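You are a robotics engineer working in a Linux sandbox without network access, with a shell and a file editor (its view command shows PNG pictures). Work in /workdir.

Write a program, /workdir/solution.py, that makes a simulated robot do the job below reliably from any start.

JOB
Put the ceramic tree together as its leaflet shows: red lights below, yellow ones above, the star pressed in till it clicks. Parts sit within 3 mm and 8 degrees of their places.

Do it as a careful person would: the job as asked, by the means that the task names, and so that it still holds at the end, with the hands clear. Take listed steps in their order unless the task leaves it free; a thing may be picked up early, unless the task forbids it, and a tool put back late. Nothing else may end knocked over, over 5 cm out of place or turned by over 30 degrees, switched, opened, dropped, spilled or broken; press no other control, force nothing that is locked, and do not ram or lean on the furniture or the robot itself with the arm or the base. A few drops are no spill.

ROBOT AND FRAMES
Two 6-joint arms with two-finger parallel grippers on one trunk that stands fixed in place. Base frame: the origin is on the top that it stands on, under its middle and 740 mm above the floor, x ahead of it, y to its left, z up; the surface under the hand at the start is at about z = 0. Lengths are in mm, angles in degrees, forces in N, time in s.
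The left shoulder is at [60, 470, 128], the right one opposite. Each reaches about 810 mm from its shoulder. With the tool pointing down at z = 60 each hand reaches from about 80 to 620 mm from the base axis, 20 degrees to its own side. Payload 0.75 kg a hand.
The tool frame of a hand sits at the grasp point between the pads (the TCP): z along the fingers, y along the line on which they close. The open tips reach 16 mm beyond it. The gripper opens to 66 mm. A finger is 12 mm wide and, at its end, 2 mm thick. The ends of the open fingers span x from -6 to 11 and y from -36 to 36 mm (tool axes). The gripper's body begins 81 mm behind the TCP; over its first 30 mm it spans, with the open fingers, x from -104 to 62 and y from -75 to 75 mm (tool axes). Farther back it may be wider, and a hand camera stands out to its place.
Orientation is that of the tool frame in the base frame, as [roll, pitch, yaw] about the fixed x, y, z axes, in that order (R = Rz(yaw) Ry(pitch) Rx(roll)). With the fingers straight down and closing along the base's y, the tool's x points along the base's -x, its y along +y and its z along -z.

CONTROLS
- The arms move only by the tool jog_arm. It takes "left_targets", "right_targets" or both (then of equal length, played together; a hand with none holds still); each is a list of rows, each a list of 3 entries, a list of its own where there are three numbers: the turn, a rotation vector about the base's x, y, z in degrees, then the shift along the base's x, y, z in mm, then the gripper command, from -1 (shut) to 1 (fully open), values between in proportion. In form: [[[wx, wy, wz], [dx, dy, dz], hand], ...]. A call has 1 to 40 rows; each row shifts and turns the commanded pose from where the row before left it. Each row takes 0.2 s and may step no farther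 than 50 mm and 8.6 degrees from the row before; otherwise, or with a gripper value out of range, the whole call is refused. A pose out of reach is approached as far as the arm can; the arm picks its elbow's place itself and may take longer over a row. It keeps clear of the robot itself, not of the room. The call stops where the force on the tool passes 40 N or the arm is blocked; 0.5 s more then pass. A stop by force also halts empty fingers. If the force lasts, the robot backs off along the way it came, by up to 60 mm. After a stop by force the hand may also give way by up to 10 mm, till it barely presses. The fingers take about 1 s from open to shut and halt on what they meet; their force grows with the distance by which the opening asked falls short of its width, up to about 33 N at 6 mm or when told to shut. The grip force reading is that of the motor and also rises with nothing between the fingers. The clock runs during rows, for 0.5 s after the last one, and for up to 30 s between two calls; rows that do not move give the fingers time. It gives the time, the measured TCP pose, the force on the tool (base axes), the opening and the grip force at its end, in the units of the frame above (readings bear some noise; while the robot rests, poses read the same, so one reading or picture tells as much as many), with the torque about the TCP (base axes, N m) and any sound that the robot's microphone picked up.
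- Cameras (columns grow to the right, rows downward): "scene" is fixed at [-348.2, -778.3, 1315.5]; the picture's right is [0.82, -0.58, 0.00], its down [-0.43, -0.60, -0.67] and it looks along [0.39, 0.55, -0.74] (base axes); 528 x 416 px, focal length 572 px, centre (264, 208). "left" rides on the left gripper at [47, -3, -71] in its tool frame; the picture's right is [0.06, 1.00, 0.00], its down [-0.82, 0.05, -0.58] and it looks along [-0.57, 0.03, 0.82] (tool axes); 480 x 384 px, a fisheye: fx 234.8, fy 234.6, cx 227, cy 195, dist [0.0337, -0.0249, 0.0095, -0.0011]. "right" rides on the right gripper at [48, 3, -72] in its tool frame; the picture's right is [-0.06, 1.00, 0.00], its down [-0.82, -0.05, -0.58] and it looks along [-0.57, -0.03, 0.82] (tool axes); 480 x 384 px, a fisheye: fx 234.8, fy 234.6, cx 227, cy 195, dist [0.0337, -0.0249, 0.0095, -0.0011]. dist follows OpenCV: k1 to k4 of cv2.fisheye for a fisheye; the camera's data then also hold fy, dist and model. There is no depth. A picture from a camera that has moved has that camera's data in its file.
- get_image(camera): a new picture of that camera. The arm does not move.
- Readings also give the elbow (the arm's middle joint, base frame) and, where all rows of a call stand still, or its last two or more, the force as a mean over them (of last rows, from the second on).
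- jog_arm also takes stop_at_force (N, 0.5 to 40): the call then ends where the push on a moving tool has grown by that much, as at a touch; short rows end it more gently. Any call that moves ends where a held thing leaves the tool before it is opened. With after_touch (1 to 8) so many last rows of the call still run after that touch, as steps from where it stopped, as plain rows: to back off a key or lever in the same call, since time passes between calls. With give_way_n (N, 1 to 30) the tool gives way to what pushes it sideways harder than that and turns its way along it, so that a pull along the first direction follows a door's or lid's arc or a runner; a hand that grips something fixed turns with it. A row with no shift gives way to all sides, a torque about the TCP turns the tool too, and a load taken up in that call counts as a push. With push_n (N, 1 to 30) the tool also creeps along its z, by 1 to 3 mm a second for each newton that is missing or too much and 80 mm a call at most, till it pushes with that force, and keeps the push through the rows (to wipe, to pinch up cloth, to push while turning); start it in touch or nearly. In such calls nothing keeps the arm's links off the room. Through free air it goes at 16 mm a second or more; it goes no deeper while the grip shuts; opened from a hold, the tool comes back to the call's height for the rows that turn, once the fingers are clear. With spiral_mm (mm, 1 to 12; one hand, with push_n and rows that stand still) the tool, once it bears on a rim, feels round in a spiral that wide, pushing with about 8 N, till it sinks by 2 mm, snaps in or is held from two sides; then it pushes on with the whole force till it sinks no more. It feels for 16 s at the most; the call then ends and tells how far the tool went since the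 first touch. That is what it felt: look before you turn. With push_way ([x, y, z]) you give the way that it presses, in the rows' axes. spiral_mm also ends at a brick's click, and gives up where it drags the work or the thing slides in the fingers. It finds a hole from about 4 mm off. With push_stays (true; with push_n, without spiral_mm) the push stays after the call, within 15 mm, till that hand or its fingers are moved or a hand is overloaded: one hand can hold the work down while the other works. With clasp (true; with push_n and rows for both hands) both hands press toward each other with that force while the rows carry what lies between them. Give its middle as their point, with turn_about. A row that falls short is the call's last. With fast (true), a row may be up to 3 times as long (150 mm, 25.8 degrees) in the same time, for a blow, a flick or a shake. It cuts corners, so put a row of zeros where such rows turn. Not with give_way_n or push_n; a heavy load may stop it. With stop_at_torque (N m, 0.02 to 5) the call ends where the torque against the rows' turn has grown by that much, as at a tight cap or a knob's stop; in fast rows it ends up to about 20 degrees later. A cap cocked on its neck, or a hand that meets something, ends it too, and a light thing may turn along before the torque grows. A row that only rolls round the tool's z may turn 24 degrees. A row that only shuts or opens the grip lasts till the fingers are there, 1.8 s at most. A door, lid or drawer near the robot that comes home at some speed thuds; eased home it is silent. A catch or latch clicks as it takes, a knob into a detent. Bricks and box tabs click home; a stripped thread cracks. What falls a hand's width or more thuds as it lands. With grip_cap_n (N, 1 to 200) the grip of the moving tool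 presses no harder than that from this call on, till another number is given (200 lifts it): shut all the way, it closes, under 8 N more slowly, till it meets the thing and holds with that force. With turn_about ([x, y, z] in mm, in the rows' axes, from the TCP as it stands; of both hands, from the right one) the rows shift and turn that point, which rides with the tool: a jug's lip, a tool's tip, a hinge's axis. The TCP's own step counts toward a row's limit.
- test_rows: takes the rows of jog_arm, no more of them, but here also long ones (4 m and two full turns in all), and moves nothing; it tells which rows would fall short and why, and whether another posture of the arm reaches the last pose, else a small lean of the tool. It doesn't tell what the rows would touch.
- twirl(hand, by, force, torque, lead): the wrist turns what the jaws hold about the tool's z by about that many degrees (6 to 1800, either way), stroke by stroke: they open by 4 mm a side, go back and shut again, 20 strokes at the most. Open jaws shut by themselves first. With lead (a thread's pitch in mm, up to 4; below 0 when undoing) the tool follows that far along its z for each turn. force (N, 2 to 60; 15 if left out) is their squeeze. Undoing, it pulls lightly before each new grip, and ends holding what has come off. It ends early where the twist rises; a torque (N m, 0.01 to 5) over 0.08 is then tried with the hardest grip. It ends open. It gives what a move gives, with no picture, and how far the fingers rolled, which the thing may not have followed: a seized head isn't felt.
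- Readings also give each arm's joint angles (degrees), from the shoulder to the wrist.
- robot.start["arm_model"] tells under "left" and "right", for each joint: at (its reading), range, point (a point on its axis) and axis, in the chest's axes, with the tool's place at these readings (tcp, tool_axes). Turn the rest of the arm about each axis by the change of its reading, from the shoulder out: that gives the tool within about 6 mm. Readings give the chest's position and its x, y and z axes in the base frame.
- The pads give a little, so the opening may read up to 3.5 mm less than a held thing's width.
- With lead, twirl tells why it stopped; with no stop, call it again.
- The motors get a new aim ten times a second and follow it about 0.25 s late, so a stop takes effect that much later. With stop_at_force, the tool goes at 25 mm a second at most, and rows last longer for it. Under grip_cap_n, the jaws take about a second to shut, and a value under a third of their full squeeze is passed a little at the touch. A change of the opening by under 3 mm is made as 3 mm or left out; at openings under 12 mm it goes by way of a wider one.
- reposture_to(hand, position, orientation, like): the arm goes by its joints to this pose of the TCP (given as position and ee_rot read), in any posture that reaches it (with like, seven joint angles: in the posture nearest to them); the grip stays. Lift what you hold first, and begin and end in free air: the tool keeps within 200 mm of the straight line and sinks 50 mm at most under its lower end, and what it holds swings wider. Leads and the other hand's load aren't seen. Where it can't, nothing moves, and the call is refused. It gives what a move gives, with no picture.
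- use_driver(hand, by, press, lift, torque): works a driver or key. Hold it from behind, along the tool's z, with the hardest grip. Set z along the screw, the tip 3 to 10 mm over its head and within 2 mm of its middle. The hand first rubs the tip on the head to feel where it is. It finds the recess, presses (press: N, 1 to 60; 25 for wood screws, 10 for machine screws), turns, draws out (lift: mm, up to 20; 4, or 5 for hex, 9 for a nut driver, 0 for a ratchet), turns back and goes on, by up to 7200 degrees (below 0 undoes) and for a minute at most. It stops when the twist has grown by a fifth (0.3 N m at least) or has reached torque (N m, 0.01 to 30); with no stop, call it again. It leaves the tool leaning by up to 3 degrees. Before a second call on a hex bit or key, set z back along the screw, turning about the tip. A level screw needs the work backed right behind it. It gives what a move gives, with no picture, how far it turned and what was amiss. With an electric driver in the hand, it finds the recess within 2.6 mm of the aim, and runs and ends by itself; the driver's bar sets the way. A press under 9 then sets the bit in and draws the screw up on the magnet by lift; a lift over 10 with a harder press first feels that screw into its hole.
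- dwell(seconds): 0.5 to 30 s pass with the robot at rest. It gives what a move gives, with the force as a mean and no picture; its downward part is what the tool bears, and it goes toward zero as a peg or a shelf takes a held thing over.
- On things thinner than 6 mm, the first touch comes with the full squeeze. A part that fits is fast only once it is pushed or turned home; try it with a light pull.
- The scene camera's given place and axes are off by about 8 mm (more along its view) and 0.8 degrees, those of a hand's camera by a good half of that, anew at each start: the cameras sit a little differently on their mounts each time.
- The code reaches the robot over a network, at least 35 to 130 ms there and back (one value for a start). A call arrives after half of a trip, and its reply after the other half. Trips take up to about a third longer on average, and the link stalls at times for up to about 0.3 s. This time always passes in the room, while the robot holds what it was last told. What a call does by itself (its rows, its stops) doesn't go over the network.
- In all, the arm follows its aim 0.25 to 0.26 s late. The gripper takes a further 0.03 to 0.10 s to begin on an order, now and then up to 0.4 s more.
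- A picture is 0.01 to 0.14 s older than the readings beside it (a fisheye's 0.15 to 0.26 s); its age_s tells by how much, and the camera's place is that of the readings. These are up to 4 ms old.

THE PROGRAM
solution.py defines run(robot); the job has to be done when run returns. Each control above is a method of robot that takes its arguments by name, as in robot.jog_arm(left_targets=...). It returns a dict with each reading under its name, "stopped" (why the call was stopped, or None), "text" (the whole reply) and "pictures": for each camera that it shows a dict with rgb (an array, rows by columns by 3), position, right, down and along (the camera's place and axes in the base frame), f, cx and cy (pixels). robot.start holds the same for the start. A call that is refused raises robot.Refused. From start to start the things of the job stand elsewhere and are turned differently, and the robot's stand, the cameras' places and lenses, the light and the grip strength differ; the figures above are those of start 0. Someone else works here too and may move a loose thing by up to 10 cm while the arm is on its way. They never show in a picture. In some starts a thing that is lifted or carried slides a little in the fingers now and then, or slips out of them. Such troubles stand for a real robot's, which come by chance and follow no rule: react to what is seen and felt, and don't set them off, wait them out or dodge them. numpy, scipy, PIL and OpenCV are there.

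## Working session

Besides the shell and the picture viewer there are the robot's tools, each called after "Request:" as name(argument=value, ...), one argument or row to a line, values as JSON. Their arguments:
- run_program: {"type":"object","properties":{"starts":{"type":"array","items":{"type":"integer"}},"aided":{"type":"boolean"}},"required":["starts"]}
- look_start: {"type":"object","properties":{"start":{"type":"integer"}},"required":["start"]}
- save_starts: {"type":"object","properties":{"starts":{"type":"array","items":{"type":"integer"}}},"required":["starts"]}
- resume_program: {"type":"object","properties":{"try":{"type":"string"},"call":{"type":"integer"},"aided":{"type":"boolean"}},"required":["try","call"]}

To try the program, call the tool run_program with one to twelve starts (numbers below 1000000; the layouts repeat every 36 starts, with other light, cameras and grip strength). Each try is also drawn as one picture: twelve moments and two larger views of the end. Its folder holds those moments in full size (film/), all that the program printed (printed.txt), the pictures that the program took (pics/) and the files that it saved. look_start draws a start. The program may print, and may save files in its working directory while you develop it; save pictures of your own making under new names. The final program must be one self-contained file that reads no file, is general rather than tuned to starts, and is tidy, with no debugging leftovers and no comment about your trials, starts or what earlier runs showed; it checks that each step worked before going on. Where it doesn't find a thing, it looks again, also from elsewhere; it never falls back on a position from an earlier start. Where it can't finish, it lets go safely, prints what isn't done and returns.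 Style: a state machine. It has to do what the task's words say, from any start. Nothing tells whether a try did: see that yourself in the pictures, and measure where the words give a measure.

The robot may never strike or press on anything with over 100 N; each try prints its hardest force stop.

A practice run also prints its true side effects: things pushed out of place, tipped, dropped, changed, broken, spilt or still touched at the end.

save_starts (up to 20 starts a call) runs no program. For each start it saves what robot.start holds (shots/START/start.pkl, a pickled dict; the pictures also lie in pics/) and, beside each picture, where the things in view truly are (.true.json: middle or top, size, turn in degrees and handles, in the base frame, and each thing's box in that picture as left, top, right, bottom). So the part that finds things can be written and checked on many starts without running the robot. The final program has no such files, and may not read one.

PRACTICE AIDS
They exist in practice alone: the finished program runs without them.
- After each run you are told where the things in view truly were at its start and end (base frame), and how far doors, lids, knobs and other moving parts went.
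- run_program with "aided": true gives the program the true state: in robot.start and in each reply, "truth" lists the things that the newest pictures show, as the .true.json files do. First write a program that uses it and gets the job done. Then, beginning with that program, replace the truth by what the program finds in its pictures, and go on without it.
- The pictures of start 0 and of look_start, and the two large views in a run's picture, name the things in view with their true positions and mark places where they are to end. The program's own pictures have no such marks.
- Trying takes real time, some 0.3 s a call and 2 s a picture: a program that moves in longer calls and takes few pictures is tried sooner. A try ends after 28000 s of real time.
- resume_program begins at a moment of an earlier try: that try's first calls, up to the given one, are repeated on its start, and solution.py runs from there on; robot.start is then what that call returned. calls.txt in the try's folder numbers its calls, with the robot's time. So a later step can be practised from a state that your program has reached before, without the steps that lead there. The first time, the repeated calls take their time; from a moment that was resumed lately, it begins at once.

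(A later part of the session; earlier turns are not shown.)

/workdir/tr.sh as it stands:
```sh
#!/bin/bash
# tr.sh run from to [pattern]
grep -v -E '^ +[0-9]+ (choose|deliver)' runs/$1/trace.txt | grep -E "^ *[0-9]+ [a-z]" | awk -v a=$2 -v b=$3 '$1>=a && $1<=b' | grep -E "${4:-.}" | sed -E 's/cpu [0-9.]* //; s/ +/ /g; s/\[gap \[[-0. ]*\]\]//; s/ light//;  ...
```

```bash
cd /workdir; cat src/a_geometry.py src/b_shapes.py
```

```text
"""Put the ceramic tree together: large tier, red lights, medium tier, yellow lights, small tier, star.

Lengths are in mm and angles in degrees. A pose is a 4 x 4 matrix in the base frame unless its
name says otherwise. A part's own frame has its origin under its middle and z along its axis.
"""
from typing import NamedTuple

import cv2
import numpy as np
from scipy.ndimage import gaussian_filter1d, median_filter
from scipy.spatial.transform import Rotation


# ---------------------------------------------------------------------------------- geometry

def turn(axis, degrees):
    """Pose, or array of poses, that turns about the axis 0, 1 or 2."""
    angle = np.radians(np.asarray(degrees, float))
    i, j = (axis + 1) % 3, (axis + 2) % 3
    result = np.zeros(angle.shape + (4, 4))
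    result[..., axis, axis] = result[..., 3, 3] = 1
    result[..., i, i] = result[..., j, j] = np.cos(angle)
    result[..., j, i] = np.sin(angle)
    result[..., i, j] = -np.sin(angle)
    return result


def shift(x=0.0, y=0.0, z=0.0):
    result = np.eye(4)
    result[:3, 3] = x, y, z
    return result


def nudge(step):
    """Pose, or array of poses, from a shift and a rotation vector."""
    step = np.asarray(step, float)
    result = np.zeros(step.shape[:-1] + (4, 4))
    result[..., :3, :3] = Rotation.from_rotvec(step[..., 3:], degrees=True).as_matrix()
    result[..., :3, 3], result[..., 3, 3] = step[..., :3], 1
    return result


def twist(pose):
    """Shift and rotation vector of a pose, or of an array of poses."""
    spin = Rotation.from_matrix(pose[..., :3, :3]).as_rotvec(degrees=True)
    return np.concatenate([pose[..., :3, 3], spin], -1)


inverse = np.linalg.inv


def carry(pose, points):
    """The points, given in the pose's frame, in the outer frame."""
    return np.asarray(points, float) @ np.swapaxes(pose[..., :3, :3], -1, -2) + (
        pose[:3, 3] if pose.ndim == 2 else pose[..., None, :3, 3])


def length(vectors):
    return np.linalg.norm(vectors, axis=-1)


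def unit(vectors):
    return vectors / (length(vectors)[..., None] + 1e-12)


def heading(vector):
    return np.degrees(np.arctan2(vector[1], vector[0]))


def lean(pose):
    """Angle between the pose's z and the vertical."""
    return np.degrees(np.arccos(np.clip(pose[2, 2], -1, 1)))


def wrap(angle, period=360.0):
    return (angle + period / 2) % period - period / 2


def ring(radius, z, count, first=0.0):
    angle = np.radians(first + np.arange(count) * 360 / count)
    return np.c_[radius * np.cos(angle), radius * np.sin(angle), np.full(count, float(z))]


def between(start, end, count):
    return np.linspace(np.asarray(start, float), np.asarray(end, float), count)


def upright(pose, z=None):
    """The pose stood plumb, with its heading kept."""
    x, y, height = pose[:3, 3]
    return shift(x, y, height if z is None else z) @ turn(2, heading(pose[:, 0]))


def hand_down(yaw, tilt=0.0):
    """Tool pointing down, its camera looking toward yaw; a tilt lowers the camera's side."""
    return turn(2, yaw) @ turn(1, 180 - np.asarray(tilt, float))


# -------------------------------------------------------------------------------- kinematics

SHOULDERS = {"left": np.array([60.0, 470.0, 128.3]), "right": np.array([60.0, -470.0, 128.3])}
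ELBOW_OFFSET, UPPER_ARM, FOREARM, HAND = 60.0, 300.0, 300.0, 200.0
JOINT_MIN = np.array([-150, -60, 30, -125, 14, -168])
JOINT_MAX = np.array([150, 67, 168, 125, 120, 168])


def links(side, joints):
    """Poses of the elbow, the wrist and the tool for one or many sets of joint angles."""
    q = np.moveaxis(np.asarray(joints, float), -1, 0)
    elbow = shift(*SHOULDERS[side]) @ turn(2, q[0]) @ turn(1, q[1]) @ shift(ELBOW_OFFSET, 0, UPPER_ARM)
    wrist = elbow @ turn(1, q[2]) @ shift(z=FOREARM)
    return elbow, wrist, wrist @ turn(2, q[3]) @ turn(1, q[4]) @ turn(2, q[5]) @ shift(z=HAND)


def forward(side, joints):
    return links(side, joints)[2]


def backward(side, tool):
    """Joint angles, elbow up, for one or many tool poses; the arm is stretched where they are too far."""
    x, y, z = np.moveaxis(tool[..., :3, 3] - HAND * tool[..., :3, 2] - SHOULDERS[side], -1, 0)
    upper, bend = np.hypot(ELBOW_OFFSET, UPPER_ARM), np.arctan2(ELBOW_OFFSET, UPPER_ARM)
    cosine = (x * x + y * y + z * z - upper ** 2 - FOREARM ** 2) / (2 * upper * FOREARM)
    fold = np.arccos(np.clip(cosine, -1, 1))
    rise = np.arctan2(np.hypot(x, y), z) - np.arctan2(FOREARM * np.sin(fold), upper + FOREARM * np.cos(fold))
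    q1, q2, q3 = np.degrees([np.arctan2(y, x), rise - bend, fold + bend])
    rest = turn(1, -q2 - q3) @ turn(2, -q1) @ tool
    wrist = np.degrees([np.arctan2(rest[..., 1, 2], rest[..., 0, 2]),
                        np.arccos(np.clip(rest[..., 2, 2], -1, 1)),
                        np.arctan2(rest[..., 2, 1], -rest[..., 2, 0])])
    return np.stack([q1, q2, q3, *wrist], -1)


def strain(joints):
    """A cost for coming near the joints' limits; it is infinite beyond them."""
    margin = np.minimum(joints - JOINT_MIN, JOINT_MAX - joints)
    return np.where(margin.min(-1) < 0, np.inf, np.square(np.maximum(1 - margin / 15, 0)).sum(-1))


class Calibration:
    """How far each arm's shoulder (five values), joints (six) and fingers (five) lie from their readings.

    It is learnt from sightings of landmarks: parts that stand plumb at a known height.
    """

    SPREAD = np.array([5, 2, 1, 0.2, 0.4, 0.7, 0.5, 0.5, 2.2, 2.0, 2.5, 0.35, 0.25, 0.4, 0.07, 0.07])
    SIGHTING_FLOOR = np.diag(np.square([0.15, 0.15, 0.25, 0.1, 0.1, 0.1]))

    def __init__(self):
        self.errors = {side: np.zeros(len(self.SPREAD)) for side in SHOULDERS}
        self.sightings = {side: [] for side in SHOULDERS}
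        self.landmarks = []

    @staticmethod
    def end_errors(side, errors):
        shoulder = shift(*SHOULDERS[side]) @ nudge(np.r_[errors[:5], 0]) @ shift(*-SHOULDERS[side])
        return shoulder, nudge(np.r_[errors[11:], 0])

    def tool_at(self, side, joints, errors=None):
        errors = self.errors[side] if errors is None else errors
        shoulder, fingers = self.end_errors(side, errors)
        return shoulder @ forward(side, joints + errors[5:11]) @ fingers

    def joints_for(self, side, tool):
        shoulder, fingers = self.end_errors(side, self.errors[side])
        return backward(side, inverse(shoulder) @ tool @ inverse(fingers)) - self.errors[side][5:11]

    def add_landmark(self, pose):
        self.landmarks.append(pose)
        return len(self.landmarks) - 1

    def add_sighting(self, side, joints, landmark, in_tool, information):
        weight = np.linalg.cholesky(inverse(inverse(information + 1e-4 * np.eye(6)) + self.SIGHTING_FLOOR)).T
        self.sightings[side].append((joints, landmark, inverse(in_tool), weight))

    def solve(self):
        count = len(self.SPREAD)
        seen = {side: [np.array(column) for column in zip(*rows)] for side, rows in self.sightings.items() if rows}

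        def unpack(x):
            moves = np.zeros((len(self.landmarks), 6))
            moves[:, [0, 1, 5]] = x[2 * count:].reshape(-1, 3)
            return dict(zip(SHOULDERS, x[:2 * count].reshape(2, -1))), np.array(self.landmarks) @ nudge(moves)

        def misfit(x):
            errors, landmarks = unpack(x)
            terms = [error / self.SPREAD for error in errors.values()] + [x[2 * count:] / 100]
            for side, (joints, index, tool_seen, weight) in seen.items():
                gap = twist(tool_seen @ inverse(self.tool_at(side, joints, errors[side])) @ landmarks[index])
                terms.append(weight @ gap[..., None])
            return np.concatenate([term.ravel() for term in terms])

        x = np.concatenate([*self.errors.values(), np.zeros(3 * len(self.landmarks))])
        for tolerance in (40, 8, 3):
            error = misfit(x)
            slopes = np.stack([misfit(x + 1e-3 * axis) - error for axis in np.eye(len(x))], 1) / 1e-3
            trust = np.r_[np.ones(len(x)), 1 / (1 + (error[len(x):] / tolerance) ** 2)]
            x = x - np.linalg.solve(slopes.T * trust @ slopes, slopes.T * trust @ error)
        self.errors, landmarks = unpack(x)
        self.landmarks = list(landmarks)


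# ------------------------------------------------------------------------------------ shapes
# Every shape tells which of its edges a camera at `eye` (in the shape's frame) can see, as
# points with tangents, and how such an edge looks in a picture.

TENON_WIDTH, TENON_HEIGHT, STEM_LENGTH = 34.0, 15.0, 10.0
STAR_SHOULDER = 49.0  # height at which fingers 20 mm apart meet the star from above
PADS, FINGERTIPS = np.array([(4.5, 0.0, 12.5), (4.2, 0.0, 16.3)])  # their middles, in the tool's frame


class Grip(NamedTuple):
    """How a part is held."""

    width: float
    spare: float  # how much wider the fingers open for it
    standing: float  # height of the fingertips when it stands
    step: float  # the turns about its axis that give the same hold
    lying: float = 0.0  # place of the pads along its axis when it lies


def lathe(*profile):
    return np.concatenate([ring(radius, z, 32) for radius, z in profile])


class Scalloped:
    """A round ceramic part with scalloped rims, a top to hold it by and maybe four sockets.

    A rim is given by its phase in scallops, its radii near a tip and in a valley, and its height.
    The top is given by its radius and by the heights at which it begins and ends.
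    """

    PLACES = np.array([0.09, 0.21, 0.35, 0.5, 0.65, 0.79, 0.91])

    def __init__(self, name, count, rims, top, sockets=np.zeros((0, 3)), white=False):
        self.name, self.count, self.rims, self.sockets = name, count, rims, sockets
        self.channel, self.look = ("white", "outward") if white else ("blue", "ridge")
        self.radius, self.platform, self.height = rims[0][1] + 3, top[1], top[2]
        self.square = top[0] > TENON_WIDTH / 2
        self.grip = Grip(TENON_WIDTH if self.square else 2 * top[0], 20, self.platform + 2.5, 90 if self.square else 15)
        self.middle = np.array([0, 0, 0.4 * self.height])
        self.core = np.array([(valley, z) for _, _, valley, z in rims] + [(top[0], top[1]), (top[0], top[2])])
        outline = np.r_[[(self.radius - 2, 0), (self.radius, rims[0][3])], self.core[1:] + [3, 0]]
        outline = np.concatenate([between(lower, upper, 3) for lower, upper in zip(outline, outline[1:])])
        self.pieces = [lathe(lower, upper) for lower, upper in zip(outline, outline[1:])]
        self.hull = np.concatenate(self.pieces[:3] + self.pieces[3::3])[::3]
        self.profile = np.array([1, 0.71, 0.24, 0] if white else [1, 0.61, 0.18, 0])
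        loops = [self.rim_points(*rim) for rim in rims]
        self.points = np.concatenate(loops)
        self.tangents = np.concatenate([-unit(np.gradient(loop.reshape(count, -1, 3), axis=1)).reshape(-1, 3)
                                        for loop in loops])

    def rim_points(self, phase, tip, valley, z):
        radius = np.tile(valley + (tip - valley) * np.r_[self.profile, self.profile[2::-1]], self.count)
        angle = 2 * np.pi * (np.arange(self.count)[:, None] + self.PLACES + phase).ravel() / self.count
        return np.c_[radius * np.cos(angle), radius * np.sin(angle), np.full(len(angle), float(z))]

    def edges(self, eye):
        sight = self.points[:, None] + unit(eye - self.points)[:, None] * np.arange(5, 80, 2.0)[:, None]
        solid = np.interp(sight[..., 2], self.core[:, 1], self.core[:, 0], left=0, right=0)
        hidden = length(sight[..., :2]) < solid + 2 * (sight[..., 2] > self.points[:, None, 2] + 10)
        for socket in self.sockets:
            hidden |= (length(sight[..., :2] - socket[:2]) < 8.5) & (sight[..., 2] < socket[2] + 1)
        seen = ~hidden.any(1) | hidden.any(1).all()
        return self.points[seen], self.tangents[seen]


class Peg:
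    """A small part on a stem, made of convex pieces and known by its silhouette.

    `range_error` is how much farther from the camera its tip lies in the hand than its fit tells.
    """

    def __init__(self, name, colour, area, pieces, look, middle, lying, spacing, grip, range_error):
        self.name, self.colour, self.area, self.grip = name, colour, area, grip
        self.pieces, self.look, self.spacing, self.range_error = pieces, look, spacing, range_error
        self.channel = "ruddy" if colour == "red" else "warm"
        self.hull = np.concatenate([piece[::1 + len(piece) // 40] for piece in pieces])
        self.middle = np.array([0.0, 0.0, middle])
        self.lying = lying
        self.height = max(piece[:, 2].max() for piece in pieces)
        self.radius = max(piece[:, 0].max() for piece in pieces)

    def edges(self, eye):
        ahead = unit(self.middle - eye)
        right = unit(np.cross(ahead, np.eye(3)[np.abs(ahead).argmin()]))
        axes = np.c_[right, np.cross(ahead, right)] * length(self.middle - eye)

        def flat(points):
            return ((points - eye) @ axes / ((points - eye) @ ahead)[:, None]).astype(np.float32)

        hulls = [piece[cv2.convexHull(flat(piece), returnPoints=False).ravel()] for piece in self.pieces]
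        points, tangents = [], []
        for hull in hulls:
            loop = np.r_[hull, hull[:1]]
            run = np.r_[0, np.cumsum(length(np.diff(flat(loop), axis=0)))]
            at = np.arange(0, run[-1], self.spacing)
            behind, here, beyond = (np.stack([np.interp((at + step) % run[-1], run, c) for c in loop.T], -1)
                                    for step in (-0.8, 0, 0.8))
            keep = length(flat(beyond) - flat(behind)) > 1.45
            for other in hulls:
                if other is not hull:
                    corners = flat(other)
                    keep &= np.array([cv2.pointPolygonTest(corners, p, True) < -0.8 for p in flat(here).tolist()])
            points.append(here[keep])
            tangents.append(unit(beyond - behind)[keep])
        return np.concatenate(points), np.concatenate(tangents)


class Fingers:
    """The dark fingers as their own hand's camera sees them, in the tool's frame."""

    channel, look, middle = "dark", "outward", np.zeros(3)
    LINES = np.array([[(-23.9, 6.29, -48.3), (-0.8, -0.05, 17.0)], [(0.8, 0.08, 15.9), (8.9, 0.25, 16.3)],
                      [(8.4, 2.04, 16.6), (18.4, 23.1, -32.7)], [(9.9, 6.86, -43.3), (6.9, 5.73, -28.6)],
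                      [(20.1, 7.93, -54.0), (12.7, 6.97, -46.0)], [(8.8, 7.85, -55.9), (20.4, 7.79, -56.0)]])
    COUNTS = (14, 4, 12, 4, 5, 6)

    def __init__(self, opening):
        self.lines = self.LINES + [0, opening / 2, 0]

    def edges(self, eye):
        points = np.concatenate([between(*line, n) for line, n in zip(self.lines, self.COUNTS)])
        tangents = np.repeat(unit(self.lines[:, 1] - self.lines[:, 0]), self.COUNTS, 0)
        return np.r_[points, points * [1, -1, 1]], np.r_[tangents, tangents * [-1, 1, -1]]


def star_points(radius, notch, thickness, height):
    """The five points of the star, each a convex piece."""
    kite = np.array([(0, 0), (notch, -36), (radius, 0), (notch, 36)])
    pieces = []
    for angle in range(0, 360, 72):
        direction = np.radians(kite[:, 1] + angle)
        face = np.c_[kite[:, 0] * np.sin(direction), np.zeros(4), height + kite[:, 0] * np.cos(direction)]
        pieces.append(np.r_[face + [0, thickness / 2, 0], face - [0, thickness / 2, 0]])
    return pieces


STEM = lathe((1.2, 0), (2.45, 1.5), (2.45, STEM_LENGTH + 0.5))
BULB = lathe((5.45, 10), (5.6, 17), (5.85, 22), (5.25, 26), (3.4, 32), (0.6, 38.2))

BASE = Scalloped("base", 16, [(0, 66.5, 63.9, 8.6)], (21, 36, 51), white=True)
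LARGE = Scalloped("large tier", 12, [(0, 90.5, 82.5, 8.85), (0.5, 70.1, 63.85, 21.4), (0, 48.5, 44.65, 38.5)],
                  (21, 50, 65), sockets=ring(79.5, 26.8, 4))
MEDIUM = Scalloped("medium tier", 12, [(0.5, 64.7, 58.95, 7.4), (0, 44.05, 40.3, 20.7), (0.5, 35.4, 33.2, 35.65)],
                   (21, 46, 61), sockets=ring(53.7, 25.5, 4, 45))
SMALL = Scalloped("small tier", 8, [(0, 38.55, 35.5, 8.2), (0.5, 32.0, 29.35, 21.2), (0, 21.95, 20.65, 36.0)],
                  (10, 48, 60), sockets=np.array([[0, 0, 59.4]]))
RED, YELLOW = (Peg(colour + " light", colour, (55, 400), [BULB, STEM], "outward", 21, shift(z=5.6) @ turn(1, 89), 1.3,
                   Grip(11, 11, 12.5, 15, 19), 2.0) for colour in ("red", "yellow"))
STAR = Peg("star", "yellow", (400, 1200), [lathe((6.55, 10), (6.55, 18.2)), STEM] + star_points(22.5, 10.2, 6.5, 34.3),
           "either", 32, shift(z=8.4) @ turn(1, 94) @ turn(2, 90), 1.8, Grip(42.8, 12, 30, 180, 41.2), 3.2)
```

```bash
cd /workdir; cat src/c_vision.py src/d_finding.py
```

```text
# ------------------------------------------------------------------------------------ vision

WOOD = np.array([1.0, 0.79, 0.58])


def sample(image, pixels):
    flat = np.asarray(pixels, np.float32).reshape(-1, np.shape(pixels)[-2], 2)
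    values = cv2.remap(image, flat[..., 0], flat[..., 1], cv2.INTER_LINEAR, borderMode=cv2.BORDER_REPLICATE)
    return values.reshape(np.shape(pixels)[:-1] + image.shape[2:])


def blur(image, sigma):
    return cv2.GaussianBlur(image.astype(np.float32), (0, 0), sigma)


def disc(radius):
    return cv2.getStructuringElement(cv2.MORPH_ELLIPSE, (2 * radius + 1,) * 2)


def grow(mask, pixels):
    return (cv2.dilate if pixels > 0 else cv2.erode)(mask.astype(np.uint8), disc(abs(pixels))) > 0


class Lens:
    """A hand camera's fisheye."""

    def __init__(self, picture):
        self.size = picture["rgb"].shape[:2]
        self.focal = np.array([picture["f"], picture["fy"]])
        self.centre = np.array([picture["cx"], picture["cy"]]) - 0.5
        self.terms = np.r_[picture["dist"][::-1], 1]
        self.pixels = np.stack(np.mgrid[:self.size[0], :self.size[1]][::-1], -1)
        self.dark_corners = length(self.pixels - self.centre) > 1.08 * picture["f"]

    def project(self, points):
        off_axis = length(points[..., :2]) + 1e-9
        angle = np.minimum(np.arctan2(off_axis, points[..., 2]), 1.5)
        scale = angle * np.polyval(self.terms, angle * angle) / off_axis
        return self.centre + self.focal * points[..., :2] * scale[..., None]

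    def ray(self, pixels):
        flat = (np.asarray(pixels, float) - self.centre) / self.focal
        angle = reach = length(flat) + 1e-9
        for _ in range(6):
            angle = reach / np.polyval(self.terms, angle * angle)
        return np.concatenate([flat * (np.sin(angle) / reach)[..., None], np.cos(angle)[..., None]], -1)

    def silhouette(self, shape, pose):
        """Mask of a shape whose pose is given in the camera's frame."""
        mask = np.zeros(self.size, np.uint8)
        for piece in shape.pieces:
            corners = np.round(self.project(carry(pose, piece)) * 8).astype(np.int32)
            cv2.fillConvexPoly(mask, cv2.convexHull(corners), 1, shift=3)
        return mask > 0

    def behind_fingers(self, mount, opening):
        """Mask of what the hand itself hides."""
        mask = self.dark_corners.astype(np.uint8)
        height, width = self.size
        mask[height - 45:] = 1
        lines = Fingers(opening).lines
        outline = np.concatenate([between(*line, 5) for line in lines[:3]])
        for mirror, border in ((1, width), (-1, 0)):
            edge = self.project(carry(inverse(mount), outline * [1, mirror, 1]))
            closing = [(border, edge[-1, 1] - 4), (border, height), (edge[0, 0], height)]
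            cv2.fillPoly(mask, [np.round(np.r_[edge, closing]).astype(np.int32)], 1)
        return grow(mask, 2)

    def shows(self, pixels, mask):
        inside = ((pixels > 4) & (pixels < np.array(self.size[::-1]) - 5)).all(-1)
        return inside & (sample(mask.astype(np.float32), pixels) < 0.1)


class View:
    """A hand camera's picture, with the arm's state at that moment."""

    def __init__(self, arm, raw):
        self.arm, self.lens, self.joints, self.opening, self.raw = arm, arm.lens, arm.joints, arm.opening, raw
        self.develop()

    def develop(self):
        """Balance the colours, and mask the hand and its load."""
        arm = self.arm
        self.rgb = (self.raw * arm.white_balance).astype(np.float32)
        red, green, blue = np.moveaxis(self.rgb, -1, 0)
        self.channels = {"dark": -red, "blue": blue.copy(), "white": 1.7 * blue - red,
                         "warm": red - 1.7 * blue, "ruddy": red - 1.27 * green}
        self.hand_mask = self.lens.behind_fingers(arm.mount, self.opening)
        self.mask = self.hand_mask | arm.behind_load()

    @property
    def tool(self):
        return self.arm.tool_at(self.joints)

    @property
    def camera(self):
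        return self.tool @ self.arm.mount

    def project(self, points):
        return self.lens.project(carry(inverse(self.camera), points))

    def on_level(self, pixels, z):
        """Where the pixels' rays meet the level z."""
        camera = self.camera
        rays = self.lens.ray(pixels) @ camera[:3, :3].T
        return camera[:3, 3] + rays * ((z - camera[2, 3]) / np.minimum(rays[..., 2], -0.05))[..., None]

    def shows(self, pixels):
        return self.lens.shows(pixels, self.mask)

    def silhouette(self, shape, pose):
        return self.lens.silhouette(shape, inverse(self.camera) @ pose)

    def colour(self, name):
        """Mask of the pixels that have this colour."""
        red, green, blue = np.moveaxis(blur(self.rgb, 0.8) + 4, -1, 0)
        return ~self.mask & {
            "green": lambda: (green > 1.15 * red) & (green > 1.18 * blue),
            "white": lambda: (blue > 0.71 * red) & (green < 1.12 * red) & (red > 85),
            "wood": lambda: (blue < 0.71 * red) & (blue > 0.36 * red) & (green < red) & (green > 0.55 * red),
            "table": lambda: (blue < 0.68 * red) & (blue > 0.46 * red) & (green < 0.9 * red) & (green > 0.735 * red),
            "timber": lambda: (blue < 0.6 * red) & (blue > 0.3 * red) & (green < 0.735 * red),
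            "red": lambda: (green < 0.52 * red) & (red > 55),
            "yellow": lambda: (blue < 0.5 * green) & (blue < 0.36 * red) & (green > 0.52 * red) & (red > 55),
        }[name]()


def find_edges(view, shape, pixels, normals, reach):
    """How far along their normals the shape's edges lie from the pixels, and which were found."""
    steps = np.arange(-reach - 5, reach + 5.01, 0.5)
    along = normals[:, ::-1] * [1, -1]
    image = view.channels[shape.channel]
    profiles = np.mean([sample(image, (pixels + along * aside)[:, None] + normals[:, None] * steps[:, None])
                        for aside in (-0.8, 0, 0.8)], 0)
    if shape.look == "ridge":
        response = -9 * gaussian_filter1d(profiles, 3, axis=1, order=2)
    else:
        response = -2 * gaussian_filter1d(profiles, 1.6, axis=1, order=1)
        if shape.look == "either":
            response = np.abs(response)
    if shape.channel == "dark":
        response = response * 75 / (25 - np.roll(profiles, 5, axis=1))
    before, here, after = response[:, :-2], response[:, 1:-1], response[:, 2:]
    steps = steps[1:-1]
    peaks = (here >= before) & (here > after) & (here > 6) & (np.abs(steps) <= reach)
    merit = np.where(peaks, here * np.exp(-(steps / reach / 1.3) ** 2), 0)
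    best = np.arange(len(pixels)), merit.argmax(1)
    bend = np.minimum(before[best] - 2 * here[best] + after[best], -1e-6)
    return steps[best[1]] + 0.25 * (before[best] - after[best]) / bend, peaks[best]


class Fit:
    """A shape fitted to the edges in one view or in several; the last one is the main view.

    `slack` says how far the guess may be off, along and about three axes through the shape's middle:
    the base's, turned by `axes`. `mask` is what counts as hidden, if not the hand and its load.
    `quality` is the share of the edges in sight that were found where the fitted pose has them.
    """

    def __init__(self, views, shape, guess, slack, reaches=(8, 5, 3, 2), mask=None, axes=np.eye(4)):
        views = views if isinstance(views, list) else [views]
        self.view, self.shape, self.mask = views[-1], shape, mask
        self.information = np.zeros((6, 6))
        cameras = [inverse(view.camera) for view in views]
        start = shift(*carry(guess, shape.middle)) @ axes
        back = inverse(start) @ guess
        step, weights = np.zeros(6), np.diag(1 / np.square(slack, dtype=float))
        probes = 0.01 * np.eye(7, 6, -1)

        def errors(steps):
            return np.concatenate([
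                ((view.lens.project(carry(camera @ start @ nudge(steps) @ back, points)) - targets) * normals).sum(-1)
                for view, camera, (points, normals, targets) in zip(views, cameras, found)], -1)

        for reach in reaches:
            found = [self.measure(view, camera @ start @ nudge(step) @ back, reach) for view, camera in zip(views, cameras)]
            count = len(found[-1][0])
            if count < 10:
                break
            for _ in range(3):
                error, *probed = errors(step + probes)
                slopes = (probed - error) / 0.01
                trust = 1 / (1 + (error / (0.25 * reach)) ** 2) / (0.3 ** 2 * max(1, count / 20))
                self.information = slopes * trust @ slopes.T
                step = step - np.linalg.solve(self.information + weights, slopes * trust @ error + weights @ step)
        self.quality = (np.abs(errors(step)[-count:]) < 1.0).sum() / self.in_sight if count >= 10 else 0.0
        self.pose = start @ nudge(step) @ back
        self.in_camera = cameras[-1] @ self.pose
        own_axes = np.kron(np.eye(2), (nudge(step) @ back)[:3, :3])
        self.information = own_axes.T @ self.information @ own_axes

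    def measure(self, view, pose, reach):
        """The shape's edge points that were found in the view, with their normals and their pixels."""
        points, tangents = self.shape.edges(inverse(pose)[:3, 3])
        pixels = view.lens.project(carry(pose, points))
        along = unit(view.lens.project(carry(pose, points + 0.1 * tangents)) - pixels)
        normals = along[:, ::-1] * [1, -1]
        shown = view.lens.shows(pixels, view.mask if self.mask is None else self.mask)
        offsets, found = find_edges(view, self.shape, pixels, normals, reach)
        found &= shown
        self.in_sight, self.share_seen = shown.sum(), shown.mean()
        return points[found], normals[found], (pixels + normals * offsets[:, None])[found]


# ----------------------------------------------------------------------------- finding parts

CELL = 3.0
CELLS = np.stack(np.meshgrid(np.arange(-90, 720, CELL), np.arange(-510, 780, CELL), indexing="ij"), -1)


def from_above(view, z, *masks):
    """Which cells of the level z the view shows, and the masks laid out on these cells."""
    pixels = view.project(np.dstack([CELLS, np.full(CELLS.shape[:2], z)]))
    seen = view.shows(pixels)
    return [seen] + [seen & (sample(mask.astype(np.float32), pixels) > 0.5) for mask in masks]


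def share_within(cells, inner, outer):
    """For every cell, the share of set cells in a ring around it."""
    reach = int(outer / CELL)
    distance = CELL * np.hypot(*np.mgrid[-reach:reach + 1, -reach:reach + 1])
    kernel = ((distance >= inner) & (distance <= outer)).astype(np.float32)
    return cv2.filter2D(cells.astype(np.float32), -1, kernel / kernel.sum(), borderType=cv2.BORDER_CONSTANT)


def fit_any_scallop(view, shape, place, slack):
    """The best fit near this place, whichever way the scallops point."""
    fits = [Fit(view, shape, place @ turn(2, yaw), slack, (9, 6, 4, 2, 2))
            for yaw in np.arange(4) * 90 / shape.count]
    return max(fits, key=lambda fit: fit.quality)


def find_scalloped(view, shape, z=0.0):
    """Fit of the base or of a tier that stands at the height z somewhere in the view, or None."""
    colour = view.colour("white") if shape is BASE else grow(grow(view.colour("green"), 5), -4)
    seen, coloured = from_above(view, z + 12, colour)
    disc, halo = (0, 0.9 * shape.radius), (1.1 * shape.radius, 1.1 * shape.radius + 15)
    inside, outside = (share_within(coloured, *zone) / (share_within(seen, *zone) + 1e-3) for zone in (disc, halo))
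    score = (inside - outside) * (share_within(seen, *disc) > 0.55)
    for _ in range(3):
        if score.max() < 0.45:
            break
        peak = CELLS[np.unravel_index(score.argmax(), score.shape)]
        around = length(CELLS - peak) < shape.radius
        x, y = CELLS[around & (score > score.max() - 0.03)].mean(0)
        fit = fit_any_scallop(view, shape, shift(x, y, z), (8, 8, 12, 2, 2, 6))
        if fit.quality > (0.9 if shape is BASE else 0.78):
            return fit
        score[around] = 0
    return None


def hole_contrast(view, place):
    """How clearly the view shows a socket's dark hole in the plane of this pose and near it."""
    pitch, margin = 0.25, 16
    steps = pitch * np.arange(-margin - 8, margin + 9)
    plane = np.dstack([*np.meshgrid(steps, steps, indexing="ij"), np.zeros((len(steps),) * 2)])
    pixels = view.project(carry(place, plane))
    seen = view.shows(pixels).astype(np.float32)
    shade = np.log(sample(view.rgb, pixels)[..., 1] + 30)
    distance = pitch * np.hypot(*np.mgrid[-margin:margin + 1, -margin:margin + 1])
    means, shares = [], []
    for inner, outer in ((0, 2.4), (2.8, 4.0)):
        kernel = np.clip((outer - distance) / pitch, 0, 1) * (distance >= inner)
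        share, total = (cv2.matchTemplate(image, (kernel / kernel.sum()).astype(np.float32), cv2.TM_CCORR)
                        for image in (seen, shade * seen))
        means.append(total / (share + 1e-6))
        shares.append(share)
    return ((means[1] - means[0]) * (np.minimum(*shares) > 0.8)).max()


def tenon_contrast(view, pose):
    """How strongly the picture shows the base's square tenon at this pose."""
    across = np.arange(-3, 3.01, 0.5)
    side = np.dstack(np.broadcast_arrays(TENON_WIDTH / 2 + across[:, None], np.linspace(-12, 12, 13), BASE.height))
    contrasts = []
    for yaw in range(0, 360, 90):
        pixels = view.project(carry(pose @ turn(2, yaw), side))
        if view.shows(pixels).all():
            profile = np.median(np.diff(sample(view.rgb, pixels)[..., 2], axis=0), axis=1)
            contrasts.append(np.sqrt(np.abs(profile).sum()))
    return np.mean(contrasts) / 5 if len(contrasts) > 1 else 0.0


def squared_up(fit):
    """The fitted pose, turned by whole scallops till its x lies across a face of the tenon; None if unclear."""
    view, shape = fit.view, fit.shape
    if shape is SMALL:
        return fit.pose
    poses = [fit.pose @ turn(2, yaw) for yaw in np.arange(0, 89, 360 / shape.count)]
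    if shape is BASE:
        scores = [tenon_contrast(view, pose) for pose in poses]
    else:
        scores = [np.mean([hole_contrast(view, pose @ shift(*socket)) for socket in shape.sockets]) for pose in poses]
    second, best = np.sort(scores)[-2:]
    return poses[np.argmax(scores)] if best > 1.4 * second + 0.05 else None


def centroid(mask):
    moments = cv2.moments(mask.astype(np.uint8), True)
    return np.array([moments["m10"], moments["m01"]]) / max(moments["m00"], 1)


def peg_blobs(view, shape):
    """Masks of the blobs on wood that have about this peg's colour and size, each with its place."""
    count, labels, stats, middles = cv2.connectedComponentsWithStats(view.colour(shape.colour).astype(np.uint8))
    wood = view.colour("wood")
    for label in range(1, count):
        place = view.on_level(middles[label], 7 if shape is STAR else 17)
        distance = length(place - view.camera[:3, 3])
        area = stats[label, cv2.CC_STAT_AREA] * (distance / view.lens.focal[0]) ** 2
        if distance < 560 and shape.area[0] < area < shape.area[1]:
            blob = labels == label
            surround = grow(blob, 5) & ~grow(blob, 2)
            if wood[surround].mean() > 0.55:
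                yield blob, place


def resting_guesses(view, shape, blob, place):
    """The peg's resting poses, standing or lying, with the best match to the blob first."""
    rests = [turn(2, yaw) @ shape.lying for yaw in range(0, 360, 12)] + [np.eye(4)] * (shape is not STAR)
    guesses = []
    for rest in rests:
        middle = carry(rest, shape.middle)
        pose = shift(*(place - middle)[:2]) @ rest
        for _ in range(2):
            outline = view.silhouette(shape, pose) & ~view.mask
            seen, drawn = view.on_level(np.array([[centroid(blob), centroid(outline)]]), middle[2])[0]
            pose = shift(*seen - drawn) @ pose
        guesses.append(((outline & blob).sum() / (outline | blob).sum(), pose))
    return [pose for _, pose in sorted(guesses, key=lambda guess: -guess[0])]


def fit_peg(view, shape, blob, place):
    """The best fit of a resting peg to this blob."""
    fits = [Fit(view, shape, pose, (3, 3, 0.5, 0.5, 0.5, 8), (7, 5, 3, 2))
            for pose in resting_guesses(view, shape, blob, place)[:8]]
    return max(fits, key=lambda fit: fit.quality)


def convincing(fit):
    return fit.quality > (0.65 if fit.shape is STAR else 0.72)


def refit(views, shape, pose):
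    """Fit of a part that is still within a few millimetres of this pose, or None."""
    if isinstance(shape, Scalloped):
        fit = Fit(views[-1], shape, upright(pose), (4, 4, 2, 0.5, 0.5, 4))
    else:
        if len(views) > 1:
            raised = Fit(views, shape, pose, (3, 3, 5, 0.5, 0.5, 6), (9, 6, 4, 2)).pose
            pose = raised if raised[2, 3] - pose[2, 3] > 3 else pose
        fit = Fit(views[-1], shape, pose, (2, 2, 0.3, 0.5, 0.5, 6))
    return fit if convincing(fit) else None


def find_again(view, shape, pose):
    """Fit of a part that has been moved from this pose, turned as little from it as its shape allows; or None."""
    if isinstance(shape, Peg):
        fits = [fit_peg(view, shape, blob, place) for blob, place in peg_blobs(view, shape)
                if length(place - carry(pose, shape.middle)) < 25]
        return max(filter(convincing, fits), key=lambda fit: fit.quality, default=None)
    fit = find_scalloped(view, shape, pose[2, 3])
    return fit and refit([view], shape, upright(turned_like(fit, pose), pose[2, 3]))


def turned_like(fit, pose):
    """The fitted pose, turned by whole scallops to head most nearly as this pose does."""
    gap = heading(pose[:, 0]) - heading(fit.pose[:, 0])
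    return fit.pose @ turn(2, gap - wrap(gap, 360 / fit.shape.count))


def fit_new_load(view, shape, in_hand):
    """The pose in the tool's frame of a part that has just been lifted, which is about this one.

    One picture hardly tells how far off the part is. So it is taken to have kept its height and its lean.
    """
    before = view.tool @ in_hand
    fit = Fit(view, shape, before, (1.5, 0.7, 0.45, 1.5, 0.5, 2.5), mask=view.hand_mask,
              axes=turn(2, heading(view.tool[:, 1]) - 90))
    if convincing(fit) and length(carry(fit.pose - before, shape.middle)) < 2.5:
        return inverse(view.tool) @ fit.pose
    return fit_load(view, shape, in_hand, play=4)


def fit_load(view, shape, in_hand, play=1):
    """The held part's pose in the tool's frame: this one, unless it has clearly slid along its axis or swung."""
    tool, mask = view.tool, view.hand_mask
    axes = shift(*-tool[:3, 3]) @ tool @ turn(1, heading(in_hand[[2, 0], 2]))

    def fits(slides, swings, slack):
        return [Fit(view, shape, tool @ shift(*PADS) @ turn(1, swing) @ shift(*-PADS) @ in_hand @ shift(z=slide),
                    np.multiply(slack, (play, play, 1, 1, 1, 1)), (6, 4, 3, 2), mask, axes)
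                for slide in slides for swing in swings]

    chosen, quality = in_hand, Fit(view, shape, tool @ in_hand, np.full(6, 0.02), (2,), mask).quality
    for slides, swings, slack, gain in (((0, 4, -4, -8), (0,), (0.1, 0.3, 3, 1, 0.2, 1.5), 0.06),
                                        ((0, -5), (0, -8, 8, -16, 16), (0.7, 0.7, 3, 1.5, 3, 2.5), 0.15),
                                        ((0, -6), np.r_[24:70:9, -24:-70:-9], (2, 0.7, 3, 1.5, 5, 2.5), 0.35)):
        if quality + gain < 1:
            best = max(fits(slides, swings, slack), key=lambda fit: fit.quality)
            if best.quality > max(quality + gain, 0.55):
                chosen, quality = inverse(tool) @ best.pose, best.quality
    return chosen


def socket_shift(view, shape, pose, socket):
    """How far this socket lies from its place, as it does where a push on its rim tips the tier; or None."""
    hinge = pose @ turn(2, heading(socket)) @ shift(TENON_WIDTH / 2 + 8)
    fits = [Fit(view, shape, hinge @ turn(1, angle) @ inverse(hinge) @ pose, (1, 1, 1, 3, 3, 1), (6, 4, 2, 2))
            for angle in (0, 3, 6, 10)]
    fit = max(fits, key=lambda fit: fit.quality)
    return carry(fit.pose - pose, socket) if fit.quality > 0.5 else None


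def colour_share(view, shape, pose):
    """The share of a peg's top that has the peg's colour in the view; 0 where the hand hides it."""
    outline = grow(view.silhouette(shape, pose), -1)
    return (outline & view.colour(shape.colour)).sum() / max((outline & ~view.mask).sum(), 0.5 * outline.sum(), 1)


def calibrate(calibration, views):
    """Calibrate the arms on the base and the tiers that these views show; return the poses of those."""
    landmarks, used = [], set()
    for view in views * 2:
        for shape in (BASE, LARGE, MEDIUM, SMALL):
            fit = None if (view, shape) in used else find_scalloped(view, shape)
            if fit is None:
                continue
            used.add((view, shape))
            middle = shift(*shape.middle)
            known = [index for other, index in landmarks if other is shape
                     and length((calibration.landmarks[index] - fit.pose)[:2, 3]) < 45]
            index = known[-1] if known else calibration.add_landmark(upright(fit.pose, 0) @ middle)
            landmarks.append((shape, index))
            fit = Fit(view, shape, turned_like(fit, calibration.landmarks[index]), (9, 9, 9, 5, 5, 5), (3, 2))
            calibration.add_sighting(view.arm.side, view.joints, index, view.arm.mount @ fit.in_camera @ middle,
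                                     fit.information)
            calibration.solve()
    return {shape: upright(calibration.landmarks[index], 0) for shape, index in sorted(landmarks, key=landmarks.count)}
```

```bash
cd /workdir; ./tr.sh 020_start22 440 640; cat tl.py; cat r7.py; cat p3.py; cat cache.py; ls runs/020_start22
```

```text
 450 grasp small left cost 0.1 at [435. 150. 107.] 
 468 stack small left cost 0.1 at [269. 153. 241.] 
 469 check small left cost 0.1 at [269. 153. 241.] [gap [-0.7 -0.4 -1.2 0.1 -0.3 4.4]]
 473 inspect star right cost 2.1 at [351. -75. 77.] 
 475 grasp star right cost 2.1 at [353. -33. 65.] !! the star is not where it was
 477 recover star right cost 2.1 at [353. -33. 94.] 
 483 search star left cost 2.1 at [426. 97. 156.] 
 485 inspect star left cost 9.1 at [366. 14. 91.] 
 498 grasp star left cost 9.1 at [365. 38. 60.] 
 501 set_down star left cost 9.1 at [394. 465. 32.] !! the left arm stopped: stopped in row 17 (left hand): the arm was block
 502 recover star left cost 9.1 at [394. 466. 63.] 
 526 insert star left cost 9.1 at [266. 145. 285.] [risk 73] [in 4.4 moved [ 0.1 -0.4 -0. ]] [in 7.3 moved [ 0.1 -0.3 -0.1]] [slope 0.9 range 3.1 seen 3.1] <524 thud>
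 533 check star left cost 9.1 at [318. 90. 262.] [share 0.00] !! it has not stayed in its socket
 535 recover star left cost 9.1 at [320. 90. 292.] 
 537 inspect star left cost 2.7 at [263. 291. 73.] 
 551 grasp star left cost 2.7 at [308. 323. 63.] 
 572 insert star left cost 2.7 at [254. 146. 268.] [in 4.4 moved [ 0.5 -0.2 -0.5]] [in 8.8 moved [ 0.4 -0.2 -0.4]] [slope 0.8 range 3.1 seen 3.6]
 573 check star left cost 2.7 at [254. 146. 268.] [share 0.94]
 593 press star left cost 2.7 at [260. 145. 285.] [star fit None cost 0.0] -2.0:2.6/2 -0.5:1.5/4 1.0:1.4/6 2.5:1.2/9 4.0:0.7/11 5.5:0.5/14 7.0:0.3/16 <591 snap> 8.5:-0.3/16
 597 review star left cost 2.7 at [160. 202. 174.] 
 600 finish star left cost 2.7 at [301. 500. 312.] 
"""truth log: tl.py run from to name-part"""
from replay import *
st,log=pickle.load(open(folder(sys.argv[1])+'/rec.pkl','rb')); a,c=map(int,sys.argv[2:4]); known={}
for i,(n,k,r) in enumerate(log):
    if n!='get_image' or i+1>c: continue
    new=[]
    for t in r['truth']:
        if not any(w in t['name'] for w in sys.argv[4].split(',')): continue
        p=np.r_[t['centre'],t['tilt']/2]; K=known.setdefault(t['name'],[])
        if not any(np.abs(p-q).max()<1.5 for q in K): K.append(p); new.append(f"{t['name'][:5]} {[int(x) for x in t['centre']]} t{t['tilt']}")
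    if new and i+1>=a: print(i+1,'; '.join(new))
from r3 import *
run,call=sys.argv[1],int(sys.argv[2])
ns,b,rob=load(run); globals().update({k:v for k,v in ns.items() if k[0]!='_' and k not in('run',)}); rob.stop=call+1
for arm in b.arms.values():
    def mk(arm,of=arm.follow):
        def follow(path):
            if rob.i==call-1:
                P=Planner(b.room); pts=loaded_hand_points(arm)
                for q in np.r_[[arm.joints],path]:
                    T=arm.tool_at(q); W=carry(T,pts); gap=W[:,2]-P.maps[...,0][cell_of(W)]; k=gap.argmin()
                    print(T[:3,3].round(),'tilt',round(180-lean(T)),'q',q.round(),'min gap',gap[k].round(),'at',W[k].round(),'pt',pts[k].round())
            return of(path)
        arm.follow=follow
    mk(arm)
with contextlib.redirect_stdout(sys.stdout): play(b)
for i in range(call-2,call+1):
    n,k,r=rob.log[i]; print(i+1,n,[l for l in r['text'].split('\n') if not l.startswith(('left','right','chest'))],r.get(b.arm.side+'_wrist_force'))
    if n=='get_image': print([(t['name'][:9],t['centre'],t['tilt']) for t in r['truth'] if 'tier' in t['name'] or 'base' in t['name']])
from replay import *
import time,io,contextlib
run,a,c=sys.argv[1],int(sys.argv[2]),int(sys.argv[3])
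new={'NOTES':[]}; exec(''.join(open(f).read() for f in sorted(glob.glob('src/[a-h]_*.py'))),new)
ns,b,rob=load(run); rob.stop=c
for k in 'BASE LARGE MEDIUM SMALL RED YELLOW STAR'.split(): ns[k].hull=new[k].hull
new['Peg']=ns['Peg']; new['BASE']=ns['BASE']
old=b.travel
def travel(tool):
    if rob.i>=a:
        arm=b.arm; P=new['Planner'](b.room); t=time.time(); p=P.way(arm,tool); t=time.time()-t; p0=ns['Planner'](b.room).way(arm,tool); pts=new['loaded_hand_points'](arm); out=[]
        for q in (p0,p):
            W=new['carry'](arm.tool_at(q),pts); gap=(W[...,2]-P.maps[...,0][new['cell_of'](W)]+1000*(P.maps[...,0][new['cell_of'](W)]==0)).min()
            out.append(f"n{len(q)} gap {gap:.0f} risk {P.crowding(arm,q,pts,12).sum():.0f} lean {max(new['lean'](T@arm.load.in_hand) for T in arm.tool_at(q)) if arm.load else 0:.0f}")
        print(rob.i,arm.side,arm.load and arm.load.shape.name,tool[:3,3].round(),out,f'{t:.1f}s',file=sys.stderr)
    old(tool)
b.travel=travel
with contextlib.redirect_stdout(io.StringIO()): play(b)
"""views of a run: get(run, globals(), keep); python3 cache.py run makes views.pkl by replay"""
from replay import *
import io,contextlib
from types import SimpleNamespace as NS
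NAMES={'base':'tree base','large tier':'large tree tier','medium tier':'medium tree tier','small tier':'small tree tier','red light':'red peg light','yellow light':'yellow peg light','star':'star'}
def make(run,last):
    ns,b,rob=load(run); rob.stop=last; out=[]; old=b.look
    def look(*a,**k):
        load=b.arm.load; before=load and load.in_hand; v=old(*a,**k)
        out.append(dict(call=rob.i,by=sys._getframe(1).f_code.co_name,side=v.arm.side,joints=v.joints,opening=v.opening,load=load and load.shape.name,before=before,in_hand=load and load.in_hand,
            step=b.steps.index(b.step),parts=[(p.shape.name,p.pose.copy(),p.mounted) for p in b.room.parts if p.in_hand is None])); return v
    b.look=look
    with contextlib.redirect_stdout(io.StringIO()): play(b)
    pickle.dump(dict(views=out,errors=b.calibration.errors,arms={s:(a.mount,a.white_balance) for s,a in b.arms.items()},room=(b.room.bare,b.room.timber)),open(folder(run)+'/views.pkl','wb'))
def get(run,G,keep=lambda d:True):
    D=pickle.load(open(folder(run)+'/views.pkl','rb')); start,log=pickle.load(open(folder(run)+'/rec.pkl','rb')); cal=G['Calibration'](); cal.errors=D['errors']; arms={}
    SH={G[k].name:G[k] for k in 'BASE LARGE MEDIUM SMALL RED YELLOW STAR'.split()}; steps=G['leaflet_steps']()
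    for s,(m,w) in D['arms'].items(): a=arms[s]=G['Arm'](NS(start=start),s,cal); a.mount,a.white_balance=m,w
    for d in D['views']:
        if not keep(d): continue
        a=arms[d['side']]; a.joints,a.opening=d['joints'],d['opening']; a.load=d['load'] and NS(shape=SH[d['load']],in_hand=d['in_hand']); r=log[d['call']-1][2]
        v=G['View'](a,cv2.imdecode(r['pictures'][d['side']]['rgb'],1)); v.run=run; v.truth=r.get('truth'); v.room=D.get('room')
        for k in 'call by before in_hand'.split(): setattr(v,k,d[k])
        v.load=d['load'] and SH[d['load']]; v.step=steps[d['step']]; v.parts=[(SH[n],p,m) for n,p,m in d['parts']]; yield v
def true_of(v,shape,c):
    ts=[t for t in v.truth or [] if t['name']==NAMES[shape.name]]
    return min(ts,key=lambda t:np.linalg.norm(np.array(t['centre'])-c)) if ts else None
if __name__=='__main__': make(sys.argv[1],int(sys.argv[2]))
calls.txt
film
film.png
pics
printed.txt
rec.pkl
solution.py
trace.txt
views.pkl
```

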